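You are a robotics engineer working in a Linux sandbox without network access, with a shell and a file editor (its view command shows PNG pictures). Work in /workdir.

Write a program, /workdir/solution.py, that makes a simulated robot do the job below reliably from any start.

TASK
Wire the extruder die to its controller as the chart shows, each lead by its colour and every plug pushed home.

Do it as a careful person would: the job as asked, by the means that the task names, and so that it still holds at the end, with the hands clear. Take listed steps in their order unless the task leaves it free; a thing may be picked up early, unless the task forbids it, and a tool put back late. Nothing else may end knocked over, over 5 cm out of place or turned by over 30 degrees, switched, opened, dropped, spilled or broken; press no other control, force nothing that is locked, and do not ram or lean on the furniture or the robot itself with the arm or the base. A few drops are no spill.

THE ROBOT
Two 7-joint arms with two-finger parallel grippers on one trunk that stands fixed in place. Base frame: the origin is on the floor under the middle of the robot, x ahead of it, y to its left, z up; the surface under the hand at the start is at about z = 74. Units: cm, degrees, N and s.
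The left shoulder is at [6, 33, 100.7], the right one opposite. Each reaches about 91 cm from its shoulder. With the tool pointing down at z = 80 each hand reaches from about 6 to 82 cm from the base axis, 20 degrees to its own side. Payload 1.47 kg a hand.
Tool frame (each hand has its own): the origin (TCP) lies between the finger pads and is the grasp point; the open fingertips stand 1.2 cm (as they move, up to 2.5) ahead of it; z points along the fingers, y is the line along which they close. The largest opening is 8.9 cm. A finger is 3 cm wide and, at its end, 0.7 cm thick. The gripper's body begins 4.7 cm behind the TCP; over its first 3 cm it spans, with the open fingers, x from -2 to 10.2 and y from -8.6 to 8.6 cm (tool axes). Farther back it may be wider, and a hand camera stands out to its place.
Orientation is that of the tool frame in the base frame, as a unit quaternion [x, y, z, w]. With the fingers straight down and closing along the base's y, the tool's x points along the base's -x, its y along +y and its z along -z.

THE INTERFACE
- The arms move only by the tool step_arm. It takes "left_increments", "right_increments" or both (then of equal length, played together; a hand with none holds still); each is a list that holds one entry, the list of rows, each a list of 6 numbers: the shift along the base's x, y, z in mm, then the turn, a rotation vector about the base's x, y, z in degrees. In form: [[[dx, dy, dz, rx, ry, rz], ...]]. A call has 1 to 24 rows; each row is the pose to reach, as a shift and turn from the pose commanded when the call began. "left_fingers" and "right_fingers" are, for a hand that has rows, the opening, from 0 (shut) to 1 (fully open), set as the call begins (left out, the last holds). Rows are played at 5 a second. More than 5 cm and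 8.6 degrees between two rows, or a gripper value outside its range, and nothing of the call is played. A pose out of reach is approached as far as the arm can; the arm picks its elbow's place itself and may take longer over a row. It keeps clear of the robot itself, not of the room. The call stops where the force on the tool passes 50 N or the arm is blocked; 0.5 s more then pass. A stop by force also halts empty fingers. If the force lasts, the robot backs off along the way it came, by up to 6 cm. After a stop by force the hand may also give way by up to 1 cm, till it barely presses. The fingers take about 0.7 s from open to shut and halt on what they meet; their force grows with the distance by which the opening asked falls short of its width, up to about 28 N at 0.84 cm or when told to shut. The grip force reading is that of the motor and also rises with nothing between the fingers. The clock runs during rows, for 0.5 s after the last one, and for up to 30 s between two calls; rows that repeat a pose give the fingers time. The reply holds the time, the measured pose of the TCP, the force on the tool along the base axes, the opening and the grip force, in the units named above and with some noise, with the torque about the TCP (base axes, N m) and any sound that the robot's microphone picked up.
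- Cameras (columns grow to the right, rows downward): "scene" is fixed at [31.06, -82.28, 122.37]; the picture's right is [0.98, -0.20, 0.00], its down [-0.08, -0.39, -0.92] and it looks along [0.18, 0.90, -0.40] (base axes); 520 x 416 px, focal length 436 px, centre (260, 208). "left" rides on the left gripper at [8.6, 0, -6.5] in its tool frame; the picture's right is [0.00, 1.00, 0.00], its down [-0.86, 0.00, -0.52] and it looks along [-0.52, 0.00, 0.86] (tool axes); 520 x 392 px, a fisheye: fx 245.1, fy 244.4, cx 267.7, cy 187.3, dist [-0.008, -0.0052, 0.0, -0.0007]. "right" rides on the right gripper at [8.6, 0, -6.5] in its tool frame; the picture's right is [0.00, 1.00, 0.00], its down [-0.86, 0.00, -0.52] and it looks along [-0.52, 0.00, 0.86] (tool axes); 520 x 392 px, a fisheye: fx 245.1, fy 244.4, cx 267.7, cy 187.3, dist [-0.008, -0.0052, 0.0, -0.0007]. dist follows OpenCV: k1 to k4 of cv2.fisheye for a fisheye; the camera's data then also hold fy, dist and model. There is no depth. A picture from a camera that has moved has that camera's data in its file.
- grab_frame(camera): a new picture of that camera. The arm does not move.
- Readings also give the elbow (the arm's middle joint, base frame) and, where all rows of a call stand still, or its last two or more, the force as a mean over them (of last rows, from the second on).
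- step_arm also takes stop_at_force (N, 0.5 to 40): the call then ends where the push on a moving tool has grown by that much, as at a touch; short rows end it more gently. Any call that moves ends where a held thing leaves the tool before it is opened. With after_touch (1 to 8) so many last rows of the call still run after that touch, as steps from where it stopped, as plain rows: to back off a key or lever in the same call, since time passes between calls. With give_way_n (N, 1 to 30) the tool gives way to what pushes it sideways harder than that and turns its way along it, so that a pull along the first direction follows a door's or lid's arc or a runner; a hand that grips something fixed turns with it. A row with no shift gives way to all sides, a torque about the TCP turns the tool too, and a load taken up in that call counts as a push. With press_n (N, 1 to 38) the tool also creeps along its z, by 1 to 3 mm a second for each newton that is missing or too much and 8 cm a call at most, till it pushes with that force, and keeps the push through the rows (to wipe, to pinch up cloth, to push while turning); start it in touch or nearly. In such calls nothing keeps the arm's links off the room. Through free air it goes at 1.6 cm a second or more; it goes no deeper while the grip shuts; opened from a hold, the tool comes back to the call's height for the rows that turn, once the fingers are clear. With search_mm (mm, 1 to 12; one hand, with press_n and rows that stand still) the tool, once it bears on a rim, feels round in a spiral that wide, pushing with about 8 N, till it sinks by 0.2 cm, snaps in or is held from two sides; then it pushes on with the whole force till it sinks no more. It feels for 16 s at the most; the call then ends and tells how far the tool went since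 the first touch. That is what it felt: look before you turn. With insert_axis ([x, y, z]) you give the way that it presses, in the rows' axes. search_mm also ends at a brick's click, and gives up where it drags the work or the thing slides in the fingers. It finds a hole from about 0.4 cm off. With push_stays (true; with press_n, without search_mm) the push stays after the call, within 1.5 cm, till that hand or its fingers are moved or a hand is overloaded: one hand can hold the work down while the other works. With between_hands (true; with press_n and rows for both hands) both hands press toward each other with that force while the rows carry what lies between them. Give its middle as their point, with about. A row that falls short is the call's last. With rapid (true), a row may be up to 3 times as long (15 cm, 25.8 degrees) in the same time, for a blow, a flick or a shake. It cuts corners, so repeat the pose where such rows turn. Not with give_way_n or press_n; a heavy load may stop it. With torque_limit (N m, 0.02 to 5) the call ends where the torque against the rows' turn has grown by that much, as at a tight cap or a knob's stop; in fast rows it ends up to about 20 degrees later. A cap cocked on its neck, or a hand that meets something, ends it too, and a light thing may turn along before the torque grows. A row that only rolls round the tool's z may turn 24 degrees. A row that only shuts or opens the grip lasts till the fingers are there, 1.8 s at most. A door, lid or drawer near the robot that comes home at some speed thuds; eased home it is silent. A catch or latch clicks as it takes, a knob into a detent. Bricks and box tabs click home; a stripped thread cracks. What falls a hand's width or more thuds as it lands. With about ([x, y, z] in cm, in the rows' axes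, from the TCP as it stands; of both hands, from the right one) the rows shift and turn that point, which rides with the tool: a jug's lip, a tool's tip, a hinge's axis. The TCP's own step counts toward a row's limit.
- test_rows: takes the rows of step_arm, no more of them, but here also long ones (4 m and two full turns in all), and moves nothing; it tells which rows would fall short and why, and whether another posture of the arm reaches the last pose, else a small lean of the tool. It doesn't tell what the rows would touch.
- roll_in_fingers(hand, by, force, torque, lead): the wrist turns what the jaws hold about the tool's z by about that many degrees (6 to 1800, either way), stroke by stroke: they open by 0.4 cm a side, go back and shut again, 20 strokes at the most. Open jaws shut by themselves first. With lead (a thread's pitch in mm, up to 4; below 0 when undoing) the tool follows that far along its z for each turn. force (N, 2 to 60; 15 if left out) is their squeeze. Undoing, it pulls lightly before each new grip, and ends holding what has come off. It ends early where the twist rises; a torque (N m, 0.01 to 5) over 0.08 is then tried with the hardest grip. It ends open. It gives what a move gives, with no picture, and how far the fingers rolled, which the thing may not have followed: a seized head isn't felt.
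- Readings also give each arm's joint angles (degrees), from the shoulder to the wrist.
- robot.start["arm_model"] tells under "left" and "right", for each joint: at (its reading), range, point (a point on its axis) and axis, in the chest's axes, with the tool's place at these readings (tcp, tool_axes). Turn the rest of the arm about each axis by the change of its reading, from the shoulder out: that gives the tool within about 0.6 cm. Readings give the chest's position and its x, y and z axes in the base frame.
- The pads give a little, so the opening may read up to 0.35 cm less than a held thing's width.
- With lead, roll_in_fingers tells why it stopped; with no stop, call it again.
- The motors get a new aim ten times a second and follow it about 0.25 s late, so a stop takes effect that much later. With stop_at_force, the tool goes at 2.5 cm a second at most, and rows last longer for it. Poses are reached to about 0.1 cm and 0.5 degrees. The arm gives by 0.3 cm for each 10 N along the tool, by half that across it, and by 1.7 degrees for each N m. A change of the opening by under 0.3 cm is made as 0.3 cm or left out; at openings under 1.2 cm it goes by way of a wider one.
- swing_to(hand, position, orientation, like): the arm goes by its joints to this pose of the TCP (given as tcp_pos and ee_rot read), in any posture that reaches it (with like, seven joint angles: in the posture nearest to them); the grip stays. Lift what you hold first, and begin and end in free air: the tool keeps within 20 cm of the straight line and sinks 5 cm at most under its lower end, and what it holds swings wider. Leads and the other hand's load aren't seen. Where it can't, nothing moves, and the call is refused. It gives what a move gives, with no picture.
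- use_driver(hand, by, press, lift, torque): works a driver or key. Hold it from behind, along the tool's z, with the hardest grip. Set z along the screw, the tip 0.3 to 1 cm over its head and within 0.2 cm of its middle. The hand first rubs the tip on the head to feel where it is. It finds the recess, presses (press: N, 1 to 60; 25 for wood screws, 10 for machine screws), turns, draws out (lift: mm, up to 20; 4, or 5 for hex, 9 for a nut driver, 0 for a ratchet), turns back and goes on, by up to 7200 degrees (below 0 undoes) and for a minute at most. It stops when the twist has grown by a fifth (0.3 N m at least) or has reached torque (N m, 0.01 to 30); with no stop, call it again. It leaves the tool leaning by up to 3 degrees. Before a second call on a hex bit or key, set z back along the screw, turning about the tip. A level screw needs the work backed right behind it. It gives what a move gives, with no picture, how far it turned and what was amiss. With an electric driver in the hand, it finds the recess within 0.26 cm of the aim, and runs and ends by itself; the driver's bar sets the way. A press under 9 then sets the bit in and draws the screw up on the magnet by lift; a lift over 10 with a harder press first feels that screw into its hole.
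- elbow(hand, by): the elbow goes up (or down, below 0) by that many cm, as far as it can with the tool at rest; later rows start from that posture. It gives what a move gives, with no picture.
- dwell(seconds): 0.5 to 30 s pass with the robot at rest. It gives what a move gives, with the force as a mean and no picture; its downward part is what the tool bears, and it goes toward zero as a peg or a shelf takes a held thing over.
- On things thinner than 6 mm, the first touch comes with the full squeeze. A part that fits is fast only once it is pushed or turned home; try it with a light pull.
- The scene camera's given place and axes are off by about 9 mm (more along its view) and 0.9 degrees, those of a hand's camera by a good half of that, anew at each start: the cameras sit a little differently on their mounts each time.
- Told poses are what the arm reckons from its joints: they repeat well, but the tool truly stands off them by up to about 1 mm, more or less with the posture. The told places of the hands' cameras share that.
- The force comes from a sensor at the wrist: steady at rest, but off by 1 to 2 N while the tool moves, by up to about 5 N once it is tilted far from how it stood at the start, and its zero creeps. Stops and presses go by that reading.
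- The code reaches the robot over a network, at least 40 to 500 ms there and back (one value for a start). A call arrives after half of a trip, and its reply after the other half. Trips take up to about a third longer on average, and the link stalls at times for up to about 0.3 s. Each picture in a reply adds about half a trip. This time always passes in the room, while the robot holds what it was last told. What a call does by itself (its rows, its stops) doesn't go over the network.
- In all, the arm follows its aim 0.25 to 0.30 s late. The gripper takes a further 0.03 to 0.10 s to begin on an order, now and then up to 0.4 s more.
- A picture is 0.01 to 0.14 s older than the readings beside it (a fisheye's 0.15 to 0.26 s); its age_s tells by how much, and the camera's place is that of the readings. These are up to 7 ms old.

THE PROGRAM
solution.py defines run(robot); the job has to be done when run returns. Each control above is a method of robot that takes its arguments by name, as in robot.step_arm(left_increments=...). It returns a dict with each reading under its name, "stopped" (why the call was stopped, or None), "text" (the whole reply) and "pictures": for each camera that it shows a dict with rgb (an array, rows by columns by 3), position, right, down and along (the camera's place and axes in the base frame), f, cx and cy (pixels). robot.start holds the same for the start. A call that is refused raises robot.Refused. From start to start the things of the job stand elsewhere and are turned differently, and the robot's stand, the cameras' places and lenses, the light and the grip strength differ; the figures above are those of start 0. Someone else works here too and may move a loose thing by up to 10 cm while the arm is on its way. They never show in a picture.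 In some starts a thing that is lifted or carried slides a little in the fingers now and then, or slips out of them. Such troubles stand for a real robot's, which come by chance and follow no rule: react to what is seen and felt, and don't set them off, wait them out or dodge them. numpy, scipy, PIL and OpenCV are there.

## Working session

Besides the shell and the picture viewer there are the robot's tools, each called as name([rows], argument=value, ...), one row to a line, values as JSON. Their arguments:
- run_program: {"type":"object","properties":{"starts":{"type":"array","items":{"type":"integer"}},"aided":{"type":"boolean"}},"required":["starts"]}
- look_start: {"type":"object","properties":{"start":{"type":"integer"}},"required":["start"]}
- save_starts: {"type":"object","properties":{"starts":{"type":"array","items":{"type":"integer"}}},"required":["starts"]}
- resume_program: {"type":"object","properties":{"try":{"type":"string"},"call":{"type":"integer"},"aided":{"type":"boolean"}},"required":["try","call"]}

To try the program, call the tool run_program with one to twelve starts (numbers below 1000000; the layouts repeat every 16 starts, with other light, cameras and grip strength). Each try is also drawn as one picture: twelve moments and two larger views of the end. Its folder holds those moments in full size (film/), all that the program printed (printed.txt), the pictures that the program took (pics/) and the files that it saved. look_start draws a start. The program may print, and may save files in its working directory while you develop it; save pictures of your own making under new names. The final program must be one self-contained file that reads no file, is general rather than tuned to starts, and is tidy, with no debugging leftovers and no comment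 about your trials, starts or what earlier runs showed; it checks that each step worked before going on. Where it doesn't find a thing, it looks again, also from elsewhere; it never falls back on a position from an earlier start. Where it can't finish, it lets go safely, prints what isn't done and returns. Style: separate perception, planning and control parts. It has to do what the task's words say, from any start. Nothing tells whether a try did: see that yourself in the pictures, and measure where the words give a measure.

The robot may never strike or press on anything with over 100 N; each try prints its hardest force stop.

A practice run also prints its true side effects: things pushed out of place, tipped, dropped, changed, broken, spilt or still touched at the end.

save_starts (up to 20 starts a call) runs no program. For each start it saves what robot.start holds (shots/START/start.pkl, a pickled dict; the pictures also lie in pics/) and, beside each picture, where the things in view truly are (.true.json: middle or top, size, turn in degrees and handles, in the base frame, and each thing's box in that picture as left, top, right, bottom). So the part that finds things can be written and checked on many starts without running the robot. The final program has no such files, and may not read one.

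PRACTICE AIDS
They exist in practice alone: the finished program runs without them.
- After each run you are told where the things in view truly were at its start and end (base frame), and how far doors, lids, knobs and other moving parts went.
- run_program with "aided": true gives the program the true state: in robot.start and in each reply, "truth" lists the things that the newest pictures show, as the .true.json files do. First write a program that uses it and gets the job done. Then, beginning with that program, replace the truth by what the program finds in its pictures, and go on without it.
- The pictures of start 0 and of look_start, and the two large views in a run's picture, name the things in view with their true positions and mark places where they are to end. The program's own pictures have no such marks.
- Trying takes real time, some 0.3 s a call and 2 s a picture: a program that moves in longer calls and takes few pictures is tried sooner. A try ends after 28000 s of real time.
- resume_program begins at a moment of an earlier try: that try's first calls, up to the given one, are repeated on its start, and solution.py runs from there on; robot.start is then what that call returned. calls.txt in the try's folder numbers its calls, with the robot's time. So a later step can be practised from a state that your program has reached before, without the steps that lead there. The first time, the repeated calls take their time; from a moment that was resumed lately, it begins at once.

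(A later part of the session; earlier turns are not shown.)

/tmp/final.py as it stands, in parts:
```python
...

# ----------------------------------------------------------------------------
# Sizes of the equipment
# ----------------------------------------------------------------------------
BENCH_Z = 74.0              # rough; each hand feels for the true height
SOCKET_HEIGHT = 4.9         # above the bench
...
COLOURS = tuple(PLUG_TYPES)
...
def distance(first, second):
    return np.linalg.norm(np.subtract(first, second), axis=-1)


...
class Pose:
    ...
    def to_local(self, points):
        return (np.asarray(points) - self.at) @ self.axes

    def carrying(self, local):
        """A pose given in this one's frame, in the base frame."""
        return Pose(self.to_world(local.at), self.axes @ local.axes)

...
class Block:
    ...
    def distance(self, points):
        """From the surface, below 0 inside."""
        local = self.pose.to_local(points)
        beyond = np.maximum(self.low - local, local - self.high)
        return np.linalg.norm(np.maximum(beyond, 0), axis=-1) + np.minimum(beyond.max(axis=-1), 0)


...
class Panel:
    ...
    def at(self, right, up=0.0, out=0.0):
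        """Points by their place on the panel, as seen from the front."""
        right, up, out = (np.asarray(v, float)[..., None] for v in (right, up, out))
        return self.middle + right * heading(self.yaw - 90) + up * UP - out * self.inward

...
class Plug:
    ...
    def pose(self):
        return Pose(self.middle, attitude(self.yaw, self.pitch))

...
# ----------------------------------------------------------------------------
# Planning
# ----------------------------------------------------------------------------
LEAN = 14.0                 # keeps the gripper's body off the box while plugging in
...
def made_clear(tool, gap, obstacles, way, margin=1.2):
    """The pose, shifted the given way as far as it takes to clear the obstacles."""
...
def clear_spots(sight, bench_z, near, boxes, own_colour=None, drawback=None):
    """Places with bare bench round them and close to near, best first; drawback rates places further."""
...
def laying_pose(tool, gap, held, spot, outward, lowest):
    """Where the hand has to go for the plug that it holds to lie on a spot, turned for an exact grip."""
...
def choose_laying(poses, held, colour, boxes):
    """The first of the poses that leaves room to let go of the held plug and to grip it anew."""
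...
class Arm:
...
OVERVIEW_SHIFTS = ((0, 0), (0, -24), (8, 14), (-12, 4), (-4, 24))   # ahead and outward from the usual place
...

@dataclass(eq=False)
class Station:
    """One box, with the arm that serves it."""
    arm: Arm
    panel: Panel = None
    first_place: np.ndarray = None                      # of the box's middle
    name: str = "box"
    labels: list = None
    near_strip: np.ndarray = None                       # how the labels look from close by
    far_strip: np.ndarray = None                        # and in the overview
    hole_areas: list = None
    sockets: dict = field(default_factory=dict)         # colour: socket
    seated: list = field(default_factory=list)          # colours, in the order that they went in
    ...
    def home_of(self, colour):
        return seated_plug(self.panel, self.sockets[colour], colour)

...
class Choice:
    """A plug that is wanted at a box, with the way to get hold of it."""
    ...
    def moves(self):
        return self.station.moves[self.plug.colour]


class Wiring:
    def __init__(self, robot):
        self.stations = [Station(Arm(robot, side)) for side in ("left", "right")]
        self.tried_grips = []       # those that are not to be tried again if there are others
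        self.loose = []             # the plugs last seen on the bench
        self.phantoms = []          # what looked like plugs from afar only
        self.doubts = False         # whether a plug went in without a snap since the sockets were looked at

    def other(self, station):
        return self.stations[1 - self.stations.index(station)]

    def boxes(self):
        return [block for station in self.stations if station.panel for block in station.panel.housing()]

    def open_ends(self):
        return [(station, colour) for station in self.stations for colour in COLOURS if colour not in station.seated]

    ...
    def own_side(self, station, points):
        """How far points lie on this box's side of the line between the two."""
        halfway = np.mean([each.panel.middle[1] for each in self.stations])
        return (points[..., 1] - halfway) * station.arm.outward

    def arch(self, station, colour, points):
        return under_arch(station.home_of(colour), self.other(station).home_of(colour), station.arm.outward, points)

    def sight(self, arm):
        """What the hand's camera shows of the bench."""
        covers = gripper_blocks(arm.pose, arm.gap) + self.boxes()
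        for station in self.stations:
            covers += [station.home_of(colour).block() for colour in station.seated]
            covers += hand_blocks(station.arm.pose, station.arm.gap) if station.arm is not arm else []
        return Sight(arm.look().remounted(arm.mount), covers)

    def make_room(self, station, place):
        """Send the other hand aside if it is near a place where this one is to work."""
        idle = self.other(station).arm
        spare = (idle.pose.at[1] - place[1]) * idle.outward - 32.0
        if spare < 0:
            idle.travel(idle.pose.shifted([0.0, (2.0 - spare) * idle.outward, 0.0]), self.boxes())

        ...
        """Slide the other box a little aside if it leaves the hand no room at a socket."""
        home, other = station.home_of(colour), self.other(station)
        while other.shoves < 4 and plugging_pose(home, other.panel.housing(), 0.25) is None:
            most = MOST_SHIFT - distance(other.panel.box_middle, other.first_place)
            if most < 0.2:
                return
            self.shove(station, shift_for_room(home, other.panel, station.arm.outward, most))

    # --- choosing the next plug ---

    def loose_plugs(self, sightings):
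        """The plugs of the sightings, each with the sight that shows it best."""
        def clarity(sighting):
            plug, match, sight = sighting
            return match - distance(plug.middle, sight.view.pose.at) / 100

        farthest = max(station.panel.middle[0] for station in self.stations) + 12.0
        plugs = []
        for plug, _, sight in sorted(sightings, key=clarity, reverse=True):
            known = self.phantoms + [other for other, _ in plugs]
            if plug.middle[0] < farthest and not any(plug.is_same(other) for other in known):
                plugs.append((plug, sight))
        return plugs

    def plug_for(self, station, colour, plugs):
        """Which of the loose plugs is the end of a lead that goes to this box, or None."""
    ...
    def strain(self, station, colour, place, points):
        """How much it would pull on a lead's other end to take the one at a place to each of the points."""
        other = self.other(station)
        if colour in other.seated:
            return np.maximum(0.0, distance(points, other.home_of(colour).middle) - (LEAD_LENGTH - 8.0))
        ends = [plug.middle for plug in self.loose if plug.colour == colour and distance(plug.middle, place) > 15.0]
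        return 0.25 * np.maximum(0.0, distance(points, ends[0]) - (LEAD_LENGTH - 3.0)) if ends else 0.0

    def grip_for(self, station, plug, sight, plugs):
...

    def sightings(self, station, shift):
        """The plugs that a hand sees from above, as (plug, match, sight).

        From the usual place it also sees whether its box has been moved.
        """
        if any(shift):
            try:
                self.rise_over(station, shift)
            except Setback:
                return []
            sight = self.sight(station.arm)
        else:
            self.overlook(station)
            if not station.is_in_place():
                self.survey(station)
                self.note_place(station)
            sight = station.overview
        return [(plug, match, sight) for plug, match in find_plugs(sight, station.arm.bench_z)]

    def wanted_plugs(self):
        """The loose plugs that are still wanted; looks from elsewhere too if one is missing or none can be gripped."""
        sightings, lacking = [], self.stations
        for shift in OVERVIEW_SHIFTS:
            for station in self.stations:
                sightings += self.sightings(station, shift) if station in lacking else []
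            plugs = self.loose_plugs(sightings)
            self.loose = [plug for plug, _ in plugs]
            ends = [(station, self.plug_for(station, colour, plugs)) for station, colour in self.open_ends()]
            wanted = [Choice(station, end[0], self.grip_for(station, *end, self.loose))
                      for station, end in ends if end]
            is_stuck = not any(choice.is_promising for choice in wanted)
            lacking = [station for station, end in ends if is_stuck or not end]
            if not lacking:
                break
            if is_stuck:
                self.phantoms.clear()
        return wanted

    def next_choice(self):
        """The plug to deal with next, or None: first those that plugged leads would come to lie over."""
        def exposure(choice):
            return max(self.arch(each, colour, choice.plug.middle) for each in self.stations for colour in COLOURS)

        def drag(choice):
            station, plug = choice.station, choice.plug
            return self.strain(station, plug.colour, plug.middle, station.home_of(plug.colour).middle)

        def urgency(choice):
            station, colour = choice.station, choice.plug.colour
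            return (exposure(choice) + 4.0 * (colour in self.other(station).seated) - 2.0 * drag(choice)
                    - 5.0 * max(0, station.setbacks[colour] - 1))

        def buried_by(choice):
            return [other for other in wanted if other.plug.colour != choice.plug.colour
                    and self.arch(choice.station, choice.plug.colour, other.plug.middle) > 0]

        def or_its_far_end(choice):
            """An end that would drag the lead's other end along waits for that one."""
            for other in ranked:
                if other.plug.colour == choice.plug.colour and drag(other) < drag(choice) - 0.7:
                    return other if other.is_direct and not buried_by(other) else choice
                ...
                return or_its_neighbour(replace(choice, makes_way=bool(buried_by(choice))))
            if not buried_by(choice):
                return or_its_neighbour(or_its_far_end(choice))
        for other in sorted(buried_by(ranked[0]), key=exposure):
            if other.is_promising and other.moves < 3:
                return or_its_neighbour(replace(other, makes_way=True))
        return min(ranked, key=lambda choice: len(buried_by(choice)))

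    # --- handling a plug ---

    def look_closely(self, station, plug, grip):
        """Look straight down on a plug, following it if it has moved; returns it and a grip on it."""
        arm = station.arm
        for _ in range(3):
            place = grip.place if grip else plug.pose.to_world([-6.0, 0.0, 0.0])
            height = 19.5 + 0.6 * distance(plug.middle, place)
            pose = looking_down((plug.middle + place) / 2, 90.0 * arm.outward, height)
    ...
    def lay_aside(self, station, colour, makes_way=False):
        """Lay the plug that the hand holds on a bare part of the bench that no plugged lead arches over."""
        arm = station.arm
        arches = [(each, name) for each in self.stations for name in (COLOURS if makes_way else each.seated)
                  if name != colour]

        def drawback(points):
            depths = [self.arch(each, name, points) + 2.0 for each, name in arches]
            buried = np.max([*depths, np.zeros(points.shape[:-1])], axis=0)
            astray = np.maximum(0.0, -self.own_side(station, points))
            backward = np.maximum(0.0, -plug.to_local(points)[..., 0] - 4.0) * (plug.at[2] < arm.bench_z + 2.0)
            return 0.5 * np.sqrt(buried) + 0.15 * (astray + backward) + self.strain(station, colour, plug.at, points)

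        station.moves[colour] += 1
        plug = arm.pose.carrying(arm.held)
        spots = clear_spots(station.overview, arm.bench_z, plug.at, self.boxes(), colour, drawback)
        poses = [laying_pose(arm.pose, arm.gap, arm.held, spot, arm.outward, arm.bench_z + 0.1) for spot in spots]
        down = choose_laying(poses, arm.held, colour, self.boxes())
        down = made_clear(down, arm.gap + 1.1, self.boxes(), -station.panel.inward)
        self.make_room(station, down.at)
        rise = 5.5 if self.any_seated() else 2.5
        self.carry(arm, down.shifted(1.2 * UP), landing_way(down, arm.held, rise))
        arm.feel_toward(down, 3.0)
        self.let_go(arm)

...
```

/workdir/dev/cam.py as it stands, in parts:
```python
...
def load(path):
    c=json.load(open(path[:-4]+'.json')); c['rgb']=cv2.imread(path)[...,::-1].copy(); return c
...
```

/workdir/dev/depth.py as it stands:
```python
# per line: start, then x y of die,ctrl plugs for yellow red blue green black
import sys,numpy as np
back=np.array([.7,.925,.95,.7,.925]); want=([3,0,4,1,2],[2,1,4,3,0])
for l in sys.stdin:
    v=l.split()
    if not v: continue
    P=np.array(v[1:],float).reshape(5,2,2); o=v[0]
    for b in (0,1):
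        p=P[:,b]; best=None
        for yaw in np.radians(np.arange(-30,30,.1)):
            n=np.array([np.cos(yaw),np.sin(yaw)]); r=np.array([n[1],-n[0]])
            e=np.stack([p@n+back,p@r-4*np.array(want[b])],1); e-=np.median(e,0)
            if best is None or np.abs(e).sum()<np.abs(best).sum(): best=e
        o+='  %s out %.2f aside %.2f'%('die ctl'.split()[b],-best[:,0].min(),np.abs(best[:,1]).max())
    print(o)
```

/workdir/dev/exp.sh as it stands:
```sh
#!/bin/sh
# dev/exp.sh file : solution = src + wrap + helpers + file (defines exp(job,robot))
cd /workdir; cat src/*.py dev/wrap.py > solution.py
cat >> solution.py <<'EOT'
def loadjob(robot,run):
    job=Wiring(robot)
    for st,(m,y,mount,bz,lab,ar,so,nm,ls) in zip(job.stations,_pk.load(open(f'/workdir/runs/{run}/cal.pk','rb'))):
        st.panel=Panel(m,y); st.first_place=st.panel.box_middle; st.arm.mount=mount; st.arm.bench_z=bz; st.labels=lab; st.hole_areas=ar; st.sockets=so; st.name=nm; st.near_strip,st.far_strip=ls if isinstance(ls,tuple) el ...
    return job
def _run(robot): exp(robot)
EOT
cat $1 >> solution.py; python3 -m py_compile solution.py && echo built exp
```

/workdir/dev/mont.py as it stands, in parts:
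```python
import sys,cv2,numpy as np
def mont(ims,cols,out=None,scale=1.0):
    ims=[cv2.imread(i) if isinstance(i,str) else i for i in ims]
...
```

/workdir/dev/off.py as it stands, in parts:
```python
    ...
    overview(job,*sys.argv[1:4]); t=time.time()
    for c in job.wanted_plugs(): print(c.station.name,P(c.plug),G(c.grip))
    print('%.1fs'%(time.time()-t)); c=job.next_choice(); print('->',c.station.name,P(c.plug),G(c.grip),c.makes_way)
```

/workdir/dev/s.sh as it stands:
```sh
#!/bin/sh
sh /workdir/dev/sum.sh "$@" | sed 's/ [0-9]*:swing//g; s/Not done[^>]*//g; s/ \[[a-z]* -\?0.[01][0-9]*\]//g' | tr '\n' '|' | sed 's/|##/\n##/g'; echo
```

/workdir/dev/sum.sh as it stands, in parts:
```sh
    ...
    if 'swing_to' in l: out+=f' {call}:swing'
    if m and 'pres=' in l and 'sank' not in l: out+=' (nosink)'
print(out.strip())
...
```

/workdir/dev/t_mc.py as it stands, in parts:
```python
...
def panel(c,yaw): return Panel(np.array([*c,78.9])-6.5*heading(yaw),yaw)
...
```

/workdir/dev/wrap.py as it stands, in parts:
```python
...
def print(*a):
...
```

```bash
cd /workdir && awk '$1>=521 && $1<=533 && $3=="l" || /^ *52[0-9] swing/' runs/038_start1010/log.txt | cut -c1-130; echo; awk '$1>=330 && $1<=345 && $3=="l"|| /^ *33[0-9] swing/' runs/038_start1011/log.txt | cut -c1-130; python3 -c "
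import pickle;s=pickle.load(open('shots/0/start.pkl','rb'));print([j['range'] for j in s['arm_model']['left']['joints']] if 'joints' in s['arm_model']['left'] else s['arm_model']['left'])" | cut -c1-400
```

```text
522 swing_to right None [18.0, 52.9, 45.3, 24.1, -28.6, 119.2, -140.6]
524 t1318 l n13 fing=0.33 [45.81 52.77 85.28] y90 l-20.3 F2,0,0 g 2.88 J-99,32,71,121,-15,59,-110
526 t1322 l n9 fing=0.29 [45.54 45.8  78.53] y84 l14.1 F-1,0,-1 g 2.56 J-133,-16,121,145,-1,23,-106
527 t1325 l n7 stop=4 [45.68 46.28 77.  ] y84 l14.1 F-0,-0,-1 g 2.56 J-138,-19,127,144,4,20,-109
528 t1327 l n4 fing=0 [45.67 46.27 77.01] y84 l14.1 F-0,-0,-1 g 1.32 J-138,-19,127,144,4,20,-109
529 t1330 l n19  [56.66 44.96 83.79] y20 l14.2 F1,-0,-1 g 1.32 J-175,-13,162,129,4,24,-176
530 t1334 l n10  [45.68 46.2  83.84] y84 l14.2 F-0,-0,-1 g 1.32 J-138,0,124,142,-24,35,-91
531 t1338 l n15 stop=3 [45.65 46.24 77.03] y84 l14.2 F-0,0,-1 g 1.32 J-146,-16,133,144,-6,20,-102 the force on the tool changed by
532 t1340 l n4 fing=0.26 [45.65 46.23 77.03] y84 l14.2 F-0,-0,-1 g 2.32 J-146,-16,133,144,-6,20,-102
533 t1343 l n8  [45.37 44.06 85.75] y84 l14.2 F-0,0,-1 g 2.32 J-133,7,123,142,-30,41,-84

333 swing_to right None [135.9, -34.3, -91.9, 86.5, -25.6, 101.5, -136.8]
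335 t784 l n13 fing=0.33 [37.93 32.49 85.33] y90 l-20.2 F-1,0,-0 g 2.84 J-132,31,119,155,-9,44,-92
337 t788 l n11 fing=0.29 [38.59 25.76 78.48] y126 l14.2 F0,0,-0 g 2.56 J-127,-4,144,147,-9,42,-30
338 t790 l n7 stop=4 [38.34 25.95 76.91] y126 l13.9 F0,0,-0 g 2.56 J-126,-6,143,148,-7,38,-31
339 t792 l n4 fing=0 [38.34 25.95 76.9 ] y126 l13.9 F0,0,-0 g 1.33 J-126,-6,144,148,-7,38,-31
340 t798 l n21  [55.68 31.8  83.64] y2 l13.8 F0,0,-0 g 1.33 J-174,-9,175,134,-1,23,-176
341 t799 l n5  [55.67 31.79 83.64] y2 l13.8 F-0,-0,-0 g 1.33 J-173,-9,175,134,-1,23,-176
342 t803 l n17  [38.33 26.01 83.68] y125 l14.0 F0,0,-0 g 1.33 J-132,6,149,145,-14,53,-27
343 t807 l n15 stop=3 [38.34 25.92 76.94] y126 l13.9 F0,1,-0 g 1.33 J-130,-6,147,148,-8,38,-30
344 t809 l n4 fing=0.26 [38.32 25.94 76.93] y126 l13.9 F1,0,0 g 2.27 J-130,-6,147,148,-8,38,-30
345 t811 l n8  [39.61 24.19 85.68] y126 l14.0 F1,-0,-0 g 2.27 J-125,6,144,141,-14,57,-25
{'at': [69.07, -32.14, -28.27, 118.6, -14.63, 90.37, -135.51], 'range': [[-175.0, 175.0], [-116.0, 118.0], [-175.0, 175.0], [-3.0, 181.0], [-175.0, 175.0], [-95.0, 178.0], [-175.0, 175.0]], 'point': [[6.0, 33.0, 0.0], [6.0, 33.0, 0.0], [0.43, 47.56, 24.81], [4.15, 44.79, 27.27], [29.92, 22.21, 34.97], [29.92, 22.21, 34.97], [35.34, 16.89, 25.27]], 'axis': [[0.0, 0.0, -1.0], [0.934, 0.3573, 0.0], [
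```

```bash
cd /workdir && cp -r src bak/src_038 && cat > /tmp/e7.py <<'EOF'
import re
g=open('/workdir/src/g_job.py').read(); e=open('/workdir/src/e_plan.py').read()
def cut(start,end):
    global g
    i=g.index(start); j=g.index(end,i); t=g[i:j]; g=g[:i]+g[j:]; return t
def rep(old,new):
    global g
    assert g.count(old)==1,old; g=g.replace(old,new)
data=cut('@dataclass(eq=False)\nclass Station','class Wiring:').replace('    arm: Arm\n','    arm: "Arm"\n')
basics=cut('    def other(self, station)','    def sight(self, arm)')
plugs=cut('    def loose_plugs(self','    def sightings(self')
cut('    def wanted_plugs(self)','    # --- handling a plug ---')
rep('''class Wiring:
    def __init__(self, robot):
        self.stations = [Station(Arm(robot, side)) for side in ("left", "right")]
        self.tried_grips = []       # those that are not to be tried again if there are others
        self.loose = []             # the plugs last seen on the bench
        self.phantoms = []          # what looked like plugs from afar only
''','''class Wiring(WorkPlan):
    """Carries the plan out with the robot, and keeps it up to date with what is seen and felt."""

    def __init__(self, robot):
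        super().__init__([Station(Arm(robot, side)) for side in ("left", "right")])
''')
rep('# --- choosing the next plug ---','# --- looking for plugs ---')
rep('    # --- handling a plug ---','''    def next_choice(self):
        """The plug to deal with next, or None; looks from elsewhere too if one is missing or none can be gripped."""
        sightings, lacking = [], self.stations
        for shift in OVERVIEW_SHIFTS:
            for station in self.stations:
                sightings += self.sightings(station, shift) if station in lacking else []
            wanted, lacking = self.wanted_plugs(sightings)
            if not any(choice.is_promising for choice in wanted):
                self.phantoms.clear()
                lacking = [station for station, _ in self.open_ends()]
            if not lacking:
                break
        return self.choose(wanted)

    # --- handling a plug ---''')
cut('''        arches = [(each, name) for each''','''        self.make_room(station, down.at)''')
rep('''        """Lay the plug that the hand holds on a bare part of the bench that no plugged lead arches over."""
        arm = station.arm
''','''        """Lay the plug that the hand holds down where it can be gripped anew."""
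        arm = station.arm
        station.moves[colour] += 1
        down = self.laying_place(station, colour, makes_way)
''')
e=e.replace('# Planning\n','# Planning: poses and grips\n')
e+='''# ----------------------------------------------------------------------------
# Planning: the order of the work
# ----------------------------------------------------------------------------
'''+data+'''class WorkPlan:
    """What is known of the two boxes and the leads, and what follows from it; it moves nothing."""

    def __init__(self, stations):
        self.stations = stations
        self.tried_grips = []       # those that are not to be tried again if there are others
        self.loose = []             # the plugs last seen on the bench
        self.phantoms = []          # what looked like plugs from afar only

'''+basics+plugs+'''    def wanted_plugs(self, sightings):
        """The choices that the sightings offer, and the stations with a plug that isn't among them."""
        plugs = self.loose_plugs(sightings)
        self.loose = [plug for plug, _ in plugs]
        ends = [(station, self.plug_for(station, colour, plugs)) for station, colour in self.open_ends()]
        return ([Choice(station, end[0], self.grip_for(station, *end, self.loose)) for station, end in ends if end],
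                [station for station, end in ends if not end])

    def exposure(self, choice):
        return max(self.arch(station, colour, choice.plug.middle) for station in self.stations for colour in COLOURS)

    def drag(self, choice):
        station, plug = choice.station, choice.plug
        return self.strain(station, plug.colour, plug.middle, station.home_of(plug.colour).middle)

    def urgency(self, choice):
        station, colour = choice.station, choice.plug.colour
        return (self.exposure(choice) + 4.0 * (colour in self.other(station).seated) - 2.0 * self.drag(choice)
                - 5.0 * max(0, station.setbacks[colour] - 1))

    def choose(self, wanted):
        """The plug to deal with next, or None: first those that plugged leads would come to lie over."""
        def buried_by(choice):
            return [other for other in wanted if other.plug.colour != choice.plug.colour
                    and self.arch(choice.station, choice.plug.colour, other.plug.middle) > 0]

        def or_its_far_end(choice):
            """An end that would drag the lead's other end along waits for that one."""
            for other in ranked:
                if other.plug.colour == choice.plug.colour and self.drag(other) < self.drag(choice) - 0.7:
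                    return other if other.is_direct and not buried_by(other) else choice
            return choice

        def or_its_neighbour(choice):
            """An awkward plug waits while one beside it is easy to take away."""
            for other in ranked if choice.is_awkward else []:
                if distance(other.plug.middle, choice.plug.middle) < 7.0 and not other.is_awkward and other.moves < 2:
                    return replace(other, makes_way=bool(buried_by(other)) or not other.is_direct)
            return choice

        ranked = sorted((choice for choice in wanted if choice.is_promising), key=self.urgency, reverse=True)
        if not ranked:
            return None
        for choice in ranked[:1] + [choice for choice in ranked if self.exposure(choice) > 0]:
            if not choice.is_direct:
                return or_its_neighbour(replace(choice, makes_way=bool(buried_by(choice))))
            if not buried_by(choice):
                return or_its_neighbour(or_its_far_end(choice))
        for other in sorted(buried_by(ranked[0]), key=self.exposure):
            if other.is_promising and other.moves < 3:
                return or_its_neighbour(replace(other, makes_way=True))
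        return min(ranked, key=lambda choice: len(buried_by(choice)))

    def laying_place(self, station, colour, makes_way):
        """The pose that lays the held plug on a bare part of the bench that no plugged lead arches over."""
        def drawback(points):
            depths = [self.arch(each, name, points) + 2.0 for each, name in arches]
            buried = np.max([*depths, np.zeros(points.shape[:-1])], axis=0)
            astray = np.maximum(0.0, -self.own_side(station, points))
            backward = np.maximum(0.0, -plug.to_local(points)[..., 0] - 4.0) * (plug.at[2] < arm.bench_z + 2.0)
            return 0.5 * np.sqrt(buried) + 0.15 * (astray + backward) + self.strain(station, colour, plug.at, points)

        arm = station.arm
        plug = arm.pose.carrying(arm.held)
        arches = [(each, name) for each in self.stations for name in (COLOURS if makes_way else each.seated)
                  if name != colour]
        spots = clear_spots(station.overview, arm.bench_z, plug.at, self.boxes(), colour, drawback)
        poses = [laying_pose(arm.pose, arm.gap, arm.held, spot, arm.outward, arm.bench_z + 0.1) for spot in spots]
        down = choose_laying(poses, arm.held, colour, self.boxes())
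        return made_clear(down, arm.gap + 1.1, self.boxes(), -station.panel.inward)


'''
open('/workdir/src/g_job.py','w').write(g); open('/workdir/src/e_plan.py','w').write(e)
EOF
python3 /tmp/e7.py; cat src/*.py > /tmp/final.py; python3 dev/lint.py /tmp/final.py; sed -n 1,18p src/g_job.py; sed -n '/def lay_aside/,/def let_go/p' src/g_job.py; cd dev; sed -i 's/for c in job.wanted_plugs(): print/for c in job.wanted_plugs(sum((job.sightings(s,(0,0)) for s in job.stations),[]))[0]: print/' off.py; python3 off.py 036_start1003 v168l v171r | tail -3
```

```text
# ----------------------------------------------------------------------------
# Control: the job
# ----------------------------------------------------------------------------
MOST_ATTEMPTS = 45
MOST_SHIFT = 4.1            # of a box that stands in the hand's way
OVERVIEW_SHIFTS = ((0, 0), (0, -24), (8, 14), (-12, 4), (-4, 24))   # ahead and outward from the usual place
FAR_STANCE, CLOSE_STANCE = (14, 14, 18, 0), (3, 11, 8, 0)   # back, up, lean and turn of a hand that faces a panel


class Wiring(WorkPlan):
    """Carries the plan out with the robot, and keeps it up to date with what is seen and felt."""

    def __init__(self, robot):
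        super().__init__([Station(Arm(robot, side)) for side in ("left", "right")])
        self.doubts = False         # whether a plug went in without a snap since the sockets were looked at

    def sight(self, arm):
        """What the hand's camera shows of the bench."""
    def lay_aside(self, station, colour, makes_way=False):
        """Lay the plug that the hand holds down where it can be gripped anew."""
        arm = station.arm
        station.moves[colour] += 1
        down = self.laying_place(station, colour, makes_way)
        self.make_room(station, down.at)
        rise = 5.5 if self.any_seated() else 2.5
        self.carry(arm, down.shifted(1.2 * UP), landing_way(down, arm.held, rise))
        arm.feel_toward(down, 3.0)
        self.let_go(arm)

    def let_go(self, arm):
controller blue [ 54.58 -30.7   74.63] y-80 body gap2.7 c1.12 y-80 roll0 [ 54.58 -30.7   74.15]
2.8s
-> die black [47.48 22.9  74.63] y97 body gap2.0 c1.45 y97 roll10 [47.32 23.79 74.38] True
```

```bash
cd /workdir && sh dev/exp.sh dev/x_scr.py
```

```text
built exp
```

run_program(starts=[1013,1021,1020,1015,1022,1023], aided=true)

```text
start 1013: the program ran to its end; ended at 1172 s after 563 calls; force stops 0; side effects: none; picture: runs/039_start1013/film.png
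truly, at the start (base frame, cm): yellow lead middle [34.3, -0.1, 74.2]; yellow plug middle [37.8, 26.0, 74.6], turned -8.0 degrees; yellow plug middle [30.7, -26.2, 74.6], turned 172.0 degrees; red lead middle [41.8, -5.2, 74.2]; red plug middle [43.8, 20.8, 74.6], turned -4.0 degrees; red plug middle [39.9, -31.2, 74.6], turned 176.0 degrees; blue lead middle [48.7, 1.3, 74.4]; blue plug middle [46.6, 26.9, 74.6], turned 2.0 degrees; blue plug middle [50.8, -24.3, 74.6], turned -178.0 degrees; green lead middle [49.5, -4.8, 74.3]; green plug middle [51.5, 20.6, 74.6], turned -9.0 degrees; green plug middle [45.7, -29.8, 74.6], turned 168.0 degrees; black lead middle [53.9, -5.7, 74.2]; black plug middle [54.8, 20.3, 74.6], turned -2.0 degrees; black plug middle [53.1, -31.8, 74.6], turned 178.0 degrees; extruder die middle [68.0, 14.5, 85.7], turned -69.0 degrees
truly, at the end (base frame, cm): yellow lead middle [51.6, -4.3, 76.9]; yellow plug middle [62.3, 8.0, 78.9], turned 26.0 degrees; yellow plug middle [60.3, -15.7, 78.9], turned -87.0 degrees; red lead middle [51.4, -0.5, 76.2]; red plug middle [57.7, 19.0, 78.9], turned -67.0 degrees; red plug middle [59.8, -11.8, 78.9], turned -86.0 degrees; blue lead middle [51.4, -8.4, 76.1]; blue plug middle [63.5, 4.2, 78.9], turned -69.0 degrees; blue plug middle [60.5, -23.8, 78.9], turned -87.0 degrees; green lead middle [50.8, -5.0, 76.5]; green plug middle [59.3, 15.4, 78.9], turned -68.0 degrees; green plug middle [60.5, -19.7, 78.9], turned -87.0 degrees; black lead middle [52.0, -1.0, 77.5]; black plug middle [60.6, 11.6, 78.9], turned 112.0 degrees; black plug middle [59.6, -7.8, 78.9], turned -86.0 degrees; extruder die middle [68.0, 14.5, 85.7], turned -69.0 degrees

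start 1021: the program ran to its end; ended at 1367 s after 625 calls; force stops 0; side effects: none; picture: runs/039_start1021/film.png
truly, at the start (base frame, cm): yellow lead middle [38.8, 8.4, 74.2]; yellow plug middle [36.7, 34.6, 74.6], turned 5.0 degrees; yellow plug middle [40.9, -17.9, 74.6], turned -175.0 degrees; red lead middle [51.3, -0.3, 74.4]; red plug middle [46.7, 25.2, 74.6], turned 13.0 degrees; red plug middle [57.9, -25.3, 74.6], turned -158.0 degrees; blue lead middle [56.2, 20.1, 74.3]; blue plug middle [55.2, 46.1, 74.6], turned 3.0 degrees; blue plug middle [57.5, -5.9, 75.0], turned -175.0 degrees; green lead middle [51.9, 2.4, 74.2]; green plug middle [53.3, 28.7, 74.6], turned -3.0 degrees; green plug middle [49.7, -23.7, 74.6], turned 178.0 degrees; black lead middle [57.1, 0.3, 74.2]; black plug middle [60.4, 26.0, 74.6], turned -7.0 degrees; black plug middle [53.6, -25.2, 74.6], turned -180.0 degrees; extruder die middle [71.9, 26.9, 85.7], turned -97.0 degrees
truly, at the end (base frame, cm): yellow lead middle [56.8, 12.9, 75.9]; yellow plug middle [63.8, 23.8, 78.9], turned -97.0 degrees; yellow plug middle [64.6, -3.6, 78.9], turned -102.0 degrees; red lead middle [56.1, 17.6, 76.0]; red plug middle [65.0, 35.7, 78.9], turned -95.0 degrees; red plug middle [65.2, 0.4, 78.9], turned -163.0 degrees; blue lead middle [54.5, 8.1, 76.0]; blue plug middle [63.1, 19.9, 78.9], turned -97.0 degrees; blue plug middle [62.7, -11.3, 78.9], turned -103.0 degrees; green lead middle [55.5, 13.3, 76.1]; green plug middle [64.8, 31.7, 78.9], turned -97.0 degrees; green plug middle [63.8, -7.4, 78.9], turned -103.0 degrees; black lead middle [57.0, 10.0, 77.1]; black plug middle [64.0, 27.8, 78.9], turned -96.0 degrees; black plug middle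 [66.0, 4.3, 78.9], turned -102.0 degrees; heater controller middle [72.1, -5.1, 81.2], turned -102.0 degrees

start 1020: the program ran to its end; ended at 1128 s after 521 calls; force stops 0; side effects: none; picture: runs/039_start1020/film.png
truly, at the start (base frame, cm): yellow lead middle [26.5, 9.3, 74.2]; yellow plug middle [25.2, 35.5, 74.6], turned 3.0 degrees; yellow plug middle [27.8, -17.0, 74.6], turned -177.0 degrees; red lead middle [41.7, 26.9, 74.4]; red plug middle [45.7, 52.3, 74.6], turned -9.0 degrees; red plug middle [38.8, 1.3, 74.6], turned 175.0 degrees; blue lead middle [44.2, 19.6, 74.3]; blue plug middle [46.5, 45.1, 74.6], turned -4.0 degrees; blue plug middle [42.2, -6.0, 74.6], turned 175.0 degrees; green lead middle [42.9, 9.0, 74.4]; green plug middle [47.1, 34.2, 74.6], turned -12.0 degrees; green plug middle [38.3, -16.2, 74.6], turned 168.0 degrees; black lead middle [51.3, 9.1, 74.2]; black plug middle [50.6, 35.1, 74.6], turned 2.0 degrees; black plug middle [52.1, -17.0, 74.6], turned -178.0 degrees; heater controller middle [60.9, 1.7, 81.2], turned -96.0 degrees
truly, at the end (base frame, cm): yellow lead middle [41.4, 16.0, 76.2]; yellow plug middle [53.0, 24.2, 78.9], turned -92.0 degrees; yellow plug middle [53.2, 2.5, 78.9], turned -96.0 degrees; red lead middle [42.1, 21.4, 76.1]; red plug middle [53.2, 36.2, 78.9], turned -92.0 degrees; red plug middle [53.4, 6.5, 78.9], turned -96.0 degrees; blue lead middle [42.5, 12.1, 76.2]; blue plug middle [52.6, 20.3, 78.9], turned -92.0 degrees; blue plug middle [52.1, -5.4, 78.9], turned -97.0 degrees; green lead middle [43.1, 14.2, 75.8]; green plug middle [53.3, 32.2, 78.9], turned -91.0 degrees; green plug middle [52.8, -1.5, 78.9], turned -96.0 degrees; black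 lead middle [40.8, 16.7, 76.2]; black plug middle [52.9, 28.3, 78.9], turned -92.0 degrees; black plug middle [53.8, 10.5, 78.9], turned -96.0 degrees; heater controller middle [60.9, 1.7, 81.2], turned -96.0 degrees

start 1015: the program ran to its end; ended at 1066 s after 466 calls; force stops 0; side effects: none; picture: runs/039_start1015/film.png
truly, at the start (base frame, cm): yellow lead middle [39.9, -7.2, 74.2]; yellow plug middle [38.4, 19.0, 74.6], turned 3.0 degrees; yellow plug middle [41.5, -33.5, 74.6], turned -177.0 degrees; red lead middle [47.4, 1.2, 74.2]; red plug middle [47.0, 27.3, 74.6], turned 1.0 degrees; red plug middle [47.9, -24.9, 74.6], turned -179.0 degrees; blue lead middle [51.1, -0.1, 74.2]; blue plug middle [50.3, 25.9, 74.6], turned 2.0 degrees; blue plug middle [52.1, -26.1, 74.6], turned -178.0 degrees; green lead middle [57.2, 6.7, 74.2]; green plug middle [57.0, 33.0, 74.6], turned 1.0 degrees; green plug middle [57.5, -19.6, 74.6], turned -179.0 degrees; black lead middle [60.3, -0.8, 74.2]; black plug middle [60.8, 25.3, 74.6], turned -1.0 degrees; black plug middle [60.0, -26.9, 74.6], turned 179.0 degrees
truly, at the end (base frame, cm): yellow lead middle [53.1, 3.4, 75.7]; yellow plug middle [63.5, 18.1, 78.9], turned -95.0 degrees; yellow plug middle [64.8, -8.7, 78.9], turned -94.0 degrees; red lead middle [54.6, 11.4, 76.7]; red plug middle [64.3, 30.1, 78.9], turned -95.0 degrees; red plug middle [64.9, -4.7, 78.9], turned -94.0 degrees; blue lead middle [53.2, 1.4, 76.3]; blue plug middle [62.9, 14.1, 78.9], turned -95.0 degrees; blue plug middle [64.0, -16.6, 78.9], turned -95.0 degrees; green lead middle [54.8, 7.2, 76.5]; green plug middle [64.2, 26.0, 78.9], turned -94.0 degrees; green plug middle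 [64.5, -12.7, 78.9], turned -95.0 degrees; black lead middle [54.3, 11.4, 77.8]; black plug middle [63.6, 22.1, 78.9], turned -95.0 degrees; black plug middle [65.2, -0.7, 78.9], turned -94.0 degrees; heater controller middle [72.5, -9.3, 81.2], turned -94.0 degrees

start 1022: the program ran to its end; ended at 1636 s after 748 calls; force stops 0; side effects: none; picture: runs/039_start1022/film.png
truly, at the start (base frame, cm): yellow lead middle [39.0, -3.8, 74.3]; yellow plug middle [34.6, 22.1, 74.6], turned 10.0 degrees; yellow plug middle [43.5, -29.7, 74.6], turned -170.0 degrees; red lead middle [44.6, -11.9, 74.2]; red plug middle [48.5, 13.9, 74.6], turned -9.0 degrees; red plug middle [40.7, -37.7, 74.6], turned 171.0 degrees; blue lead middle [56.0, -3.7, 74.4]; blue plug middle [51.5, 20.8, 74.6], turned -5.0 degrees; blue plug middle [60.0, -28.4, 74.6], turned 168.0 degrees; green lead middle [56.3, -2.9, 74.3]; green plug middle [56.7, 23.3, 74.6], turned -1.0 degrees; green plug middle [56.2, -28.9, 74.6], turned -177.0 degrees; black lead middle [54.5, -9.8, 74.3]; black plug middle [59.4, 15.6, 74.6], turned -4.0 degrees; black plug middle [49.1, -35.2, 74.6], turned 169.0 degrees; heater controller middle [74.5, -21.1, 81.2], turned -87.0 degrees
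truly, at the end (base frame, cm): yellow lead middle [59.3, -2.5, 76.3]; yellow plug middle [67.8, 9.6, 78.9], turned -91.0 degrees; yellow plug middle [66.8, -21.5, 78.9], turned -87.0 degrees; red lead middle [59.7, 0.1, 77.0]; red plug middle [67.7, 21.5, 78.9], turned -88.0 degrees; red plug middle [66.4, -17.5, 78.9], turned -87.0 degrees; blue lead middle [59.8, -9.4, 76.8]; blue plug middle [67.5, 5.5, 78.9], turned 89.0 degrees; blue plug middle [67.0, -29.4, 78.9], turned 93.0 degrees; green lead middle [60.3, -4.0, 76.3]; green plug middle [67.9, 17.5, 78.9], turned -90.0 degrees; green plug middle [67.0, -25.4, 78.9], turned -88.0 degrees; black lead middle [58.6, -3.2, 76.2]; black plug middle [67.6, 13.5, 78.9], turned -91.0 degrees; black plug middle [66.1, -13.5, 78.9], turned -86.0 degrees; heater controller middle [74.5, -21.1, 81.2], turned -87.0 degrees

start 1023: the program ran to its end; ended at 1197 s after 583 calls; force stops 0; side effects: none; picture: runs/039_start1023/film.png
truly, at the start (base frame, cm): yellow lead middle [34.1, -2.1, 74.2]; yellow plug middle [29.1, 23.7, 74.6], turned 11.0 degrees; yellow plug middle [39.1, -27.9, 74.6], turned -169.0 degrees; red lead middle [40.1, -3.1, 74.2]; red plug middle [37.3, 22.8, 74.6], turned 6.0 degrees; red plug middle [42.8, -29.0, 74.6], turned -174.0 degrees; blue lead middle [51.2, 16.1, 74.4]; blue plug middle [47.1, 40.8, 74.6], turned 0.0 degrees; blue plug middle [51.8, -8.7, 74.7], turned 170.0 degrees; green lead middle [51.0, -5.8, 74.2]; green plug middle [46.3, 20.0, 74.6], turned 9.0 degrees; green plug middle [55.8, -31.5, 74.6], turned -170.0 degrees; black lead middle [50.8, 5.6, 74.4]; black plug middle [50.2, 31.4, 74.6], turned 3.0 degrees; black plug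 middle [50.1, -20.0, 74.6], turned -176.0 degrees; extruder die middle [64.9, 16.5, 85.7], turned -99.0 degrees
truly, at the end (base frame, cm): yellow lead middle [45.7, 1.5, 76.0]; yellow plug middle [56.7, 13.7, 78.9], turned -99.0 degrees; yellow plug middle [55.8, -13.8, 78.9], turned -90.0 degrees; red lead middle [47.8, 6.9, 76.0]; red plug middle [58.3, 25.5, 78.9], turned -97.0 degrees; red plug middle [55.6, -9.8, 78.9], turned -91.0 degrees; blue lead middle [46.4, -7.9, 76.4]; blue plug middle [55.8, 9.6, 78.9], turned -94.0 degrees; blue plug middle [55.3, -21.8, 78.9], turned -92.0 degrees; green lead middle [48.2, 2.7, 76.0]; green plug middle [57.9, 21.6, 78.9], turned -98.0 degrees; green plug middle [55.8, -17.8, 78.9], turned -91.0 degrees; black lead middle [44.7, 5.2, 76.2]; black plug middle [57.1, 17.7, 78.9], turned 81.0 degrees; black plug middle [55.7, -5.8, 79.0], turned -134.0 degrees; heater controller middle [63.5, -13.9, 81.2], turned -91.0 degrees
```

```bash
cd /workdir; sh dev/s.sh 039_start1013 039_start1021 039_start1020 039_start1015 039_start1022 039_start1023 | sed 's/ y-\?[0-9]*\( \||\)/\1/g; s/ (nosink)//g; s/ something is under the fingers at the [a-z]* plug./ UNDER/g; s/|[0-9]* [cd] [a-z]* [-0-9,]* OK / ./g; s/ r0)/)/g; s/ WAY//g; s/|[0-9]* [cd] [a-z]* [-0-9,]* body([^)]*) lay[-0-9,]*/ b/g'; python3 dev/depth.py <<'EOF'
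1022 67.8 9.6 66.8 -21.5 67.7 21.5 66.4 -17.5 67.5 5.5 67.0 -29.4 67.9 17.5 67.0 -25.4 67.6 13.5 66.1 -13.5
1023 56.7 13.7 55.8 -13.8 58.3 25.5 55.6 -9.8 55.8 9.6 55.3 -21.8 57.9 21.6 55.8 -17.8 57.1 17.7 55.7 -5.8
1021 63.8 23.8 64.6 -3.6 65.0 35.7 65.2 0.4 63.1 19.9 62.7 -11.3 64.8 31.7 63.8 -7.4 64.0 27.8 66.0 4.3
EOF
```

```text
## 039_start1013|< SCRAMBLED 149> TRACK0.84,0.6,-3.99,0.9 TRACK0.99,0.15,-0.12,3.6 b|207 c yel 52,-24 cable(c3.76) lay39,-23 b . <254 Trying NOTINPLACE die>|263 c gre 46,-30 lay35,-21 .|294 d bla 56,24 hook(c3.26 r-36)|304 d bla 52,25 hook(c2.80) b|328 c red 49,-25 cable(c3.14) lay46,-24|344 c blu 47,-23 cable(c4.31) <348 UNDER>|354 c blu 47,-23 cable(c4.78) lay50,-21 . . . b b . <465 Trying NOTINPLACE die> .0.04,-0.21,-0.11 b . . . TRACK0.88,-0.14,-0.26,-0.1|END real 2560 s, clock 1172, calls 563, pics 128
## 039_start1021|< SCRAMBLED 168>|183 d bla 62,24 hook(c3.79 r-36) b|237 c yel 56,-5 cable(c5.92) <241 UNDER>|261 c yel 57,-5 cable(c6.20) <265 UNDER>|284 c red 55,-6 cable(c4.52) <288 UNDER>|307 c red 55,-6 cable(c5.57) lay46,-3|325 c gre 51,-6 body(c1.43 r-10) <329 UNDER> b . . b . . .|444 c red 52,-12 body(c3.13 r-10) <448 UNDER> . b|486 c red 50,-7 FAIL 0.06,-0.01,1.18 <506 the red plug didn't go into the controller.> lay40,4 TRACK0.99,0.31,0.09,-1.1|530 d gre 45,37 <540 the left hand was stopped with the plug: it fell short.> . . . . [bla -0.22]|END real 2914 s, clock 1367, calls 624, pics 139
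## 039_start1020|< SCRAMBLED 160> b b|195 d bla 51,37 hook(c4.13 r-36) b . .|254 c yel 41,-6 cable(c4.44) <258 UNDER>|264 c yel 41,-6 cable(c4.62) lay38,-4 <278 the right hand was stopped with the plug: stopped in row 5 (right hand): the force on the to>|282 c blu 43,-5 cable(c6.46) <286 UNDER>|292 c blu 43,-5 cable(c7.17) <296 UNDER> . . b b . b .|413 c yel 41,-6 cable(c4.68) lay38,-4 .|446 d yel 46,45 cable(c3.54) lay42,45 . . .|END real 2344 s, clock 1128, calls 521, pics 116
## 039_start1015|< SCRAMBLED 165> b .|198 d bla 55,24 cable(c3.54) lay40,23 . .|249 c gre 49,-16 body(c1.44 r10) <253 UNDER> b . b b b b . . . . . .|END real 2085 s, clock 1066, calls 466, pics 101
## 039_start1022|< SCRAMBLED 175> b|228 d red 59,16 cable(c4.27) <232 UNDER>|249 d bla 60,16 cable(c2.45) lay47,14 b|305 c red 62,-32 body(c1.65) <313 the fingers closed to 1.61 cm at the red plug.> b .|373 c red 62,-31 cable(c4.80) <377 UNDER>|382 d gre 52,19 lay51,15 b b b b|494 c blu 58,-34 body(c2.41 r-10) <498 UNDER> .0.12,-0.07,-0.22 . . b . b . . .|667 d red 53,8 FAIL -0.76,0.18,1.31 <688 the red plug didn't go into the die.> lay59,24 TRACK0.95,-0.3,0.05,-0.6 . .|END real 3426 s, clock 1636, calls 748, pics 174
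## 039_start1023|< SCRAMBLED 170>|173 c blu 52,-14 hook(c3.36) b b b b b b b b b . . .0.81,0.40,0.05 TRACK0.98,0.48,0.48,-2.7 [bla 0.33] b .|424 d bla 46,27 cable(c3.71) lay40,27 . . . . . b b . [bla 0.44] OK 0.14,-0.03,0.24|END real 2700 s, clock 1197, calls 583, pics 123|
1022  die out 0.02 aside 0.10  ctl out 0.02 aside 0.07
1023  die out 0.02 aside 0.18  ctl out 0.12 aside 0.00
1021  die out 0.06 aside 0.05  ctl out 0.03 aside 0.08
```

```bash
cd /workdir && for r in 1022 1023; do echo "# $r"; grep -B4 "PUSH.*blue" runs/039_start$r/log.txt | grep -o "heard.*\|PUSH.*" | cut -c1-90; grep "OUT" runs/039_start$r/log.txt | tail -10 | awk '{printf "%s %s; ",$3,$4}'; echo; done; cd runs/039_start1023; python3 ../../dev/mont.py /tmp/v.png 2 1.2 $(ls v*l.png | tail -1) $(cd ../039_start1022; ls $PWD/v*l.png | tail -1)
```

```text
# 1022
heard: snap
PUSH controller blue True off [ 0.01 -0.08  0.05] turn [0.13 1.   0.09]
heard: snap
PUSH die blue True off [ 0.2  -0.13 -0.06] turn [0.27 0.1  0.22]
black -0.11; blue -0.1; green -0.04; red -0.03; yellow -0.04; black -0.07; blue -0.05; green 0.05; red 0.01; yellow -0.03; 
# 1023
heard: snap
PUSH die blue True off [0.12 0.06 0.01] turn [ 0.07 -2.15 -0.45]
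heard: snap
PUSH controller blue True off [ 0.12 -0.01  0.05] turn [ 0.23  1.33 -0.11]
black 0.04; blue 0.07; green 0.04; red 0.1; yellow 0.05; black 0.44; blue 0.02; green -0.06; red -0.06; yellow -0.1; 
```

View /tmp/v.png

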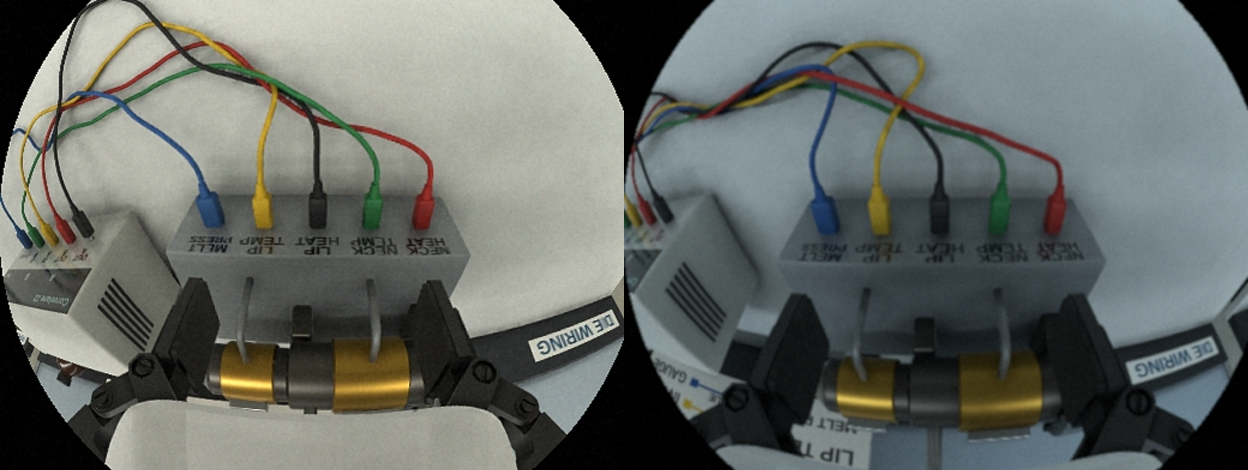

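```bash
cd /workdir && cp -r src bak/src_040 && cat src/*.py > solution.py && cp solution.py bak/final_040.py && python3 -m py_compile solution.py && python3 dev/lint.py solution.py; grep -n "open(\|pickle\|imwrite\|truth" solution.py; wc -l solution.py
```

```text
1972 solution.py
```

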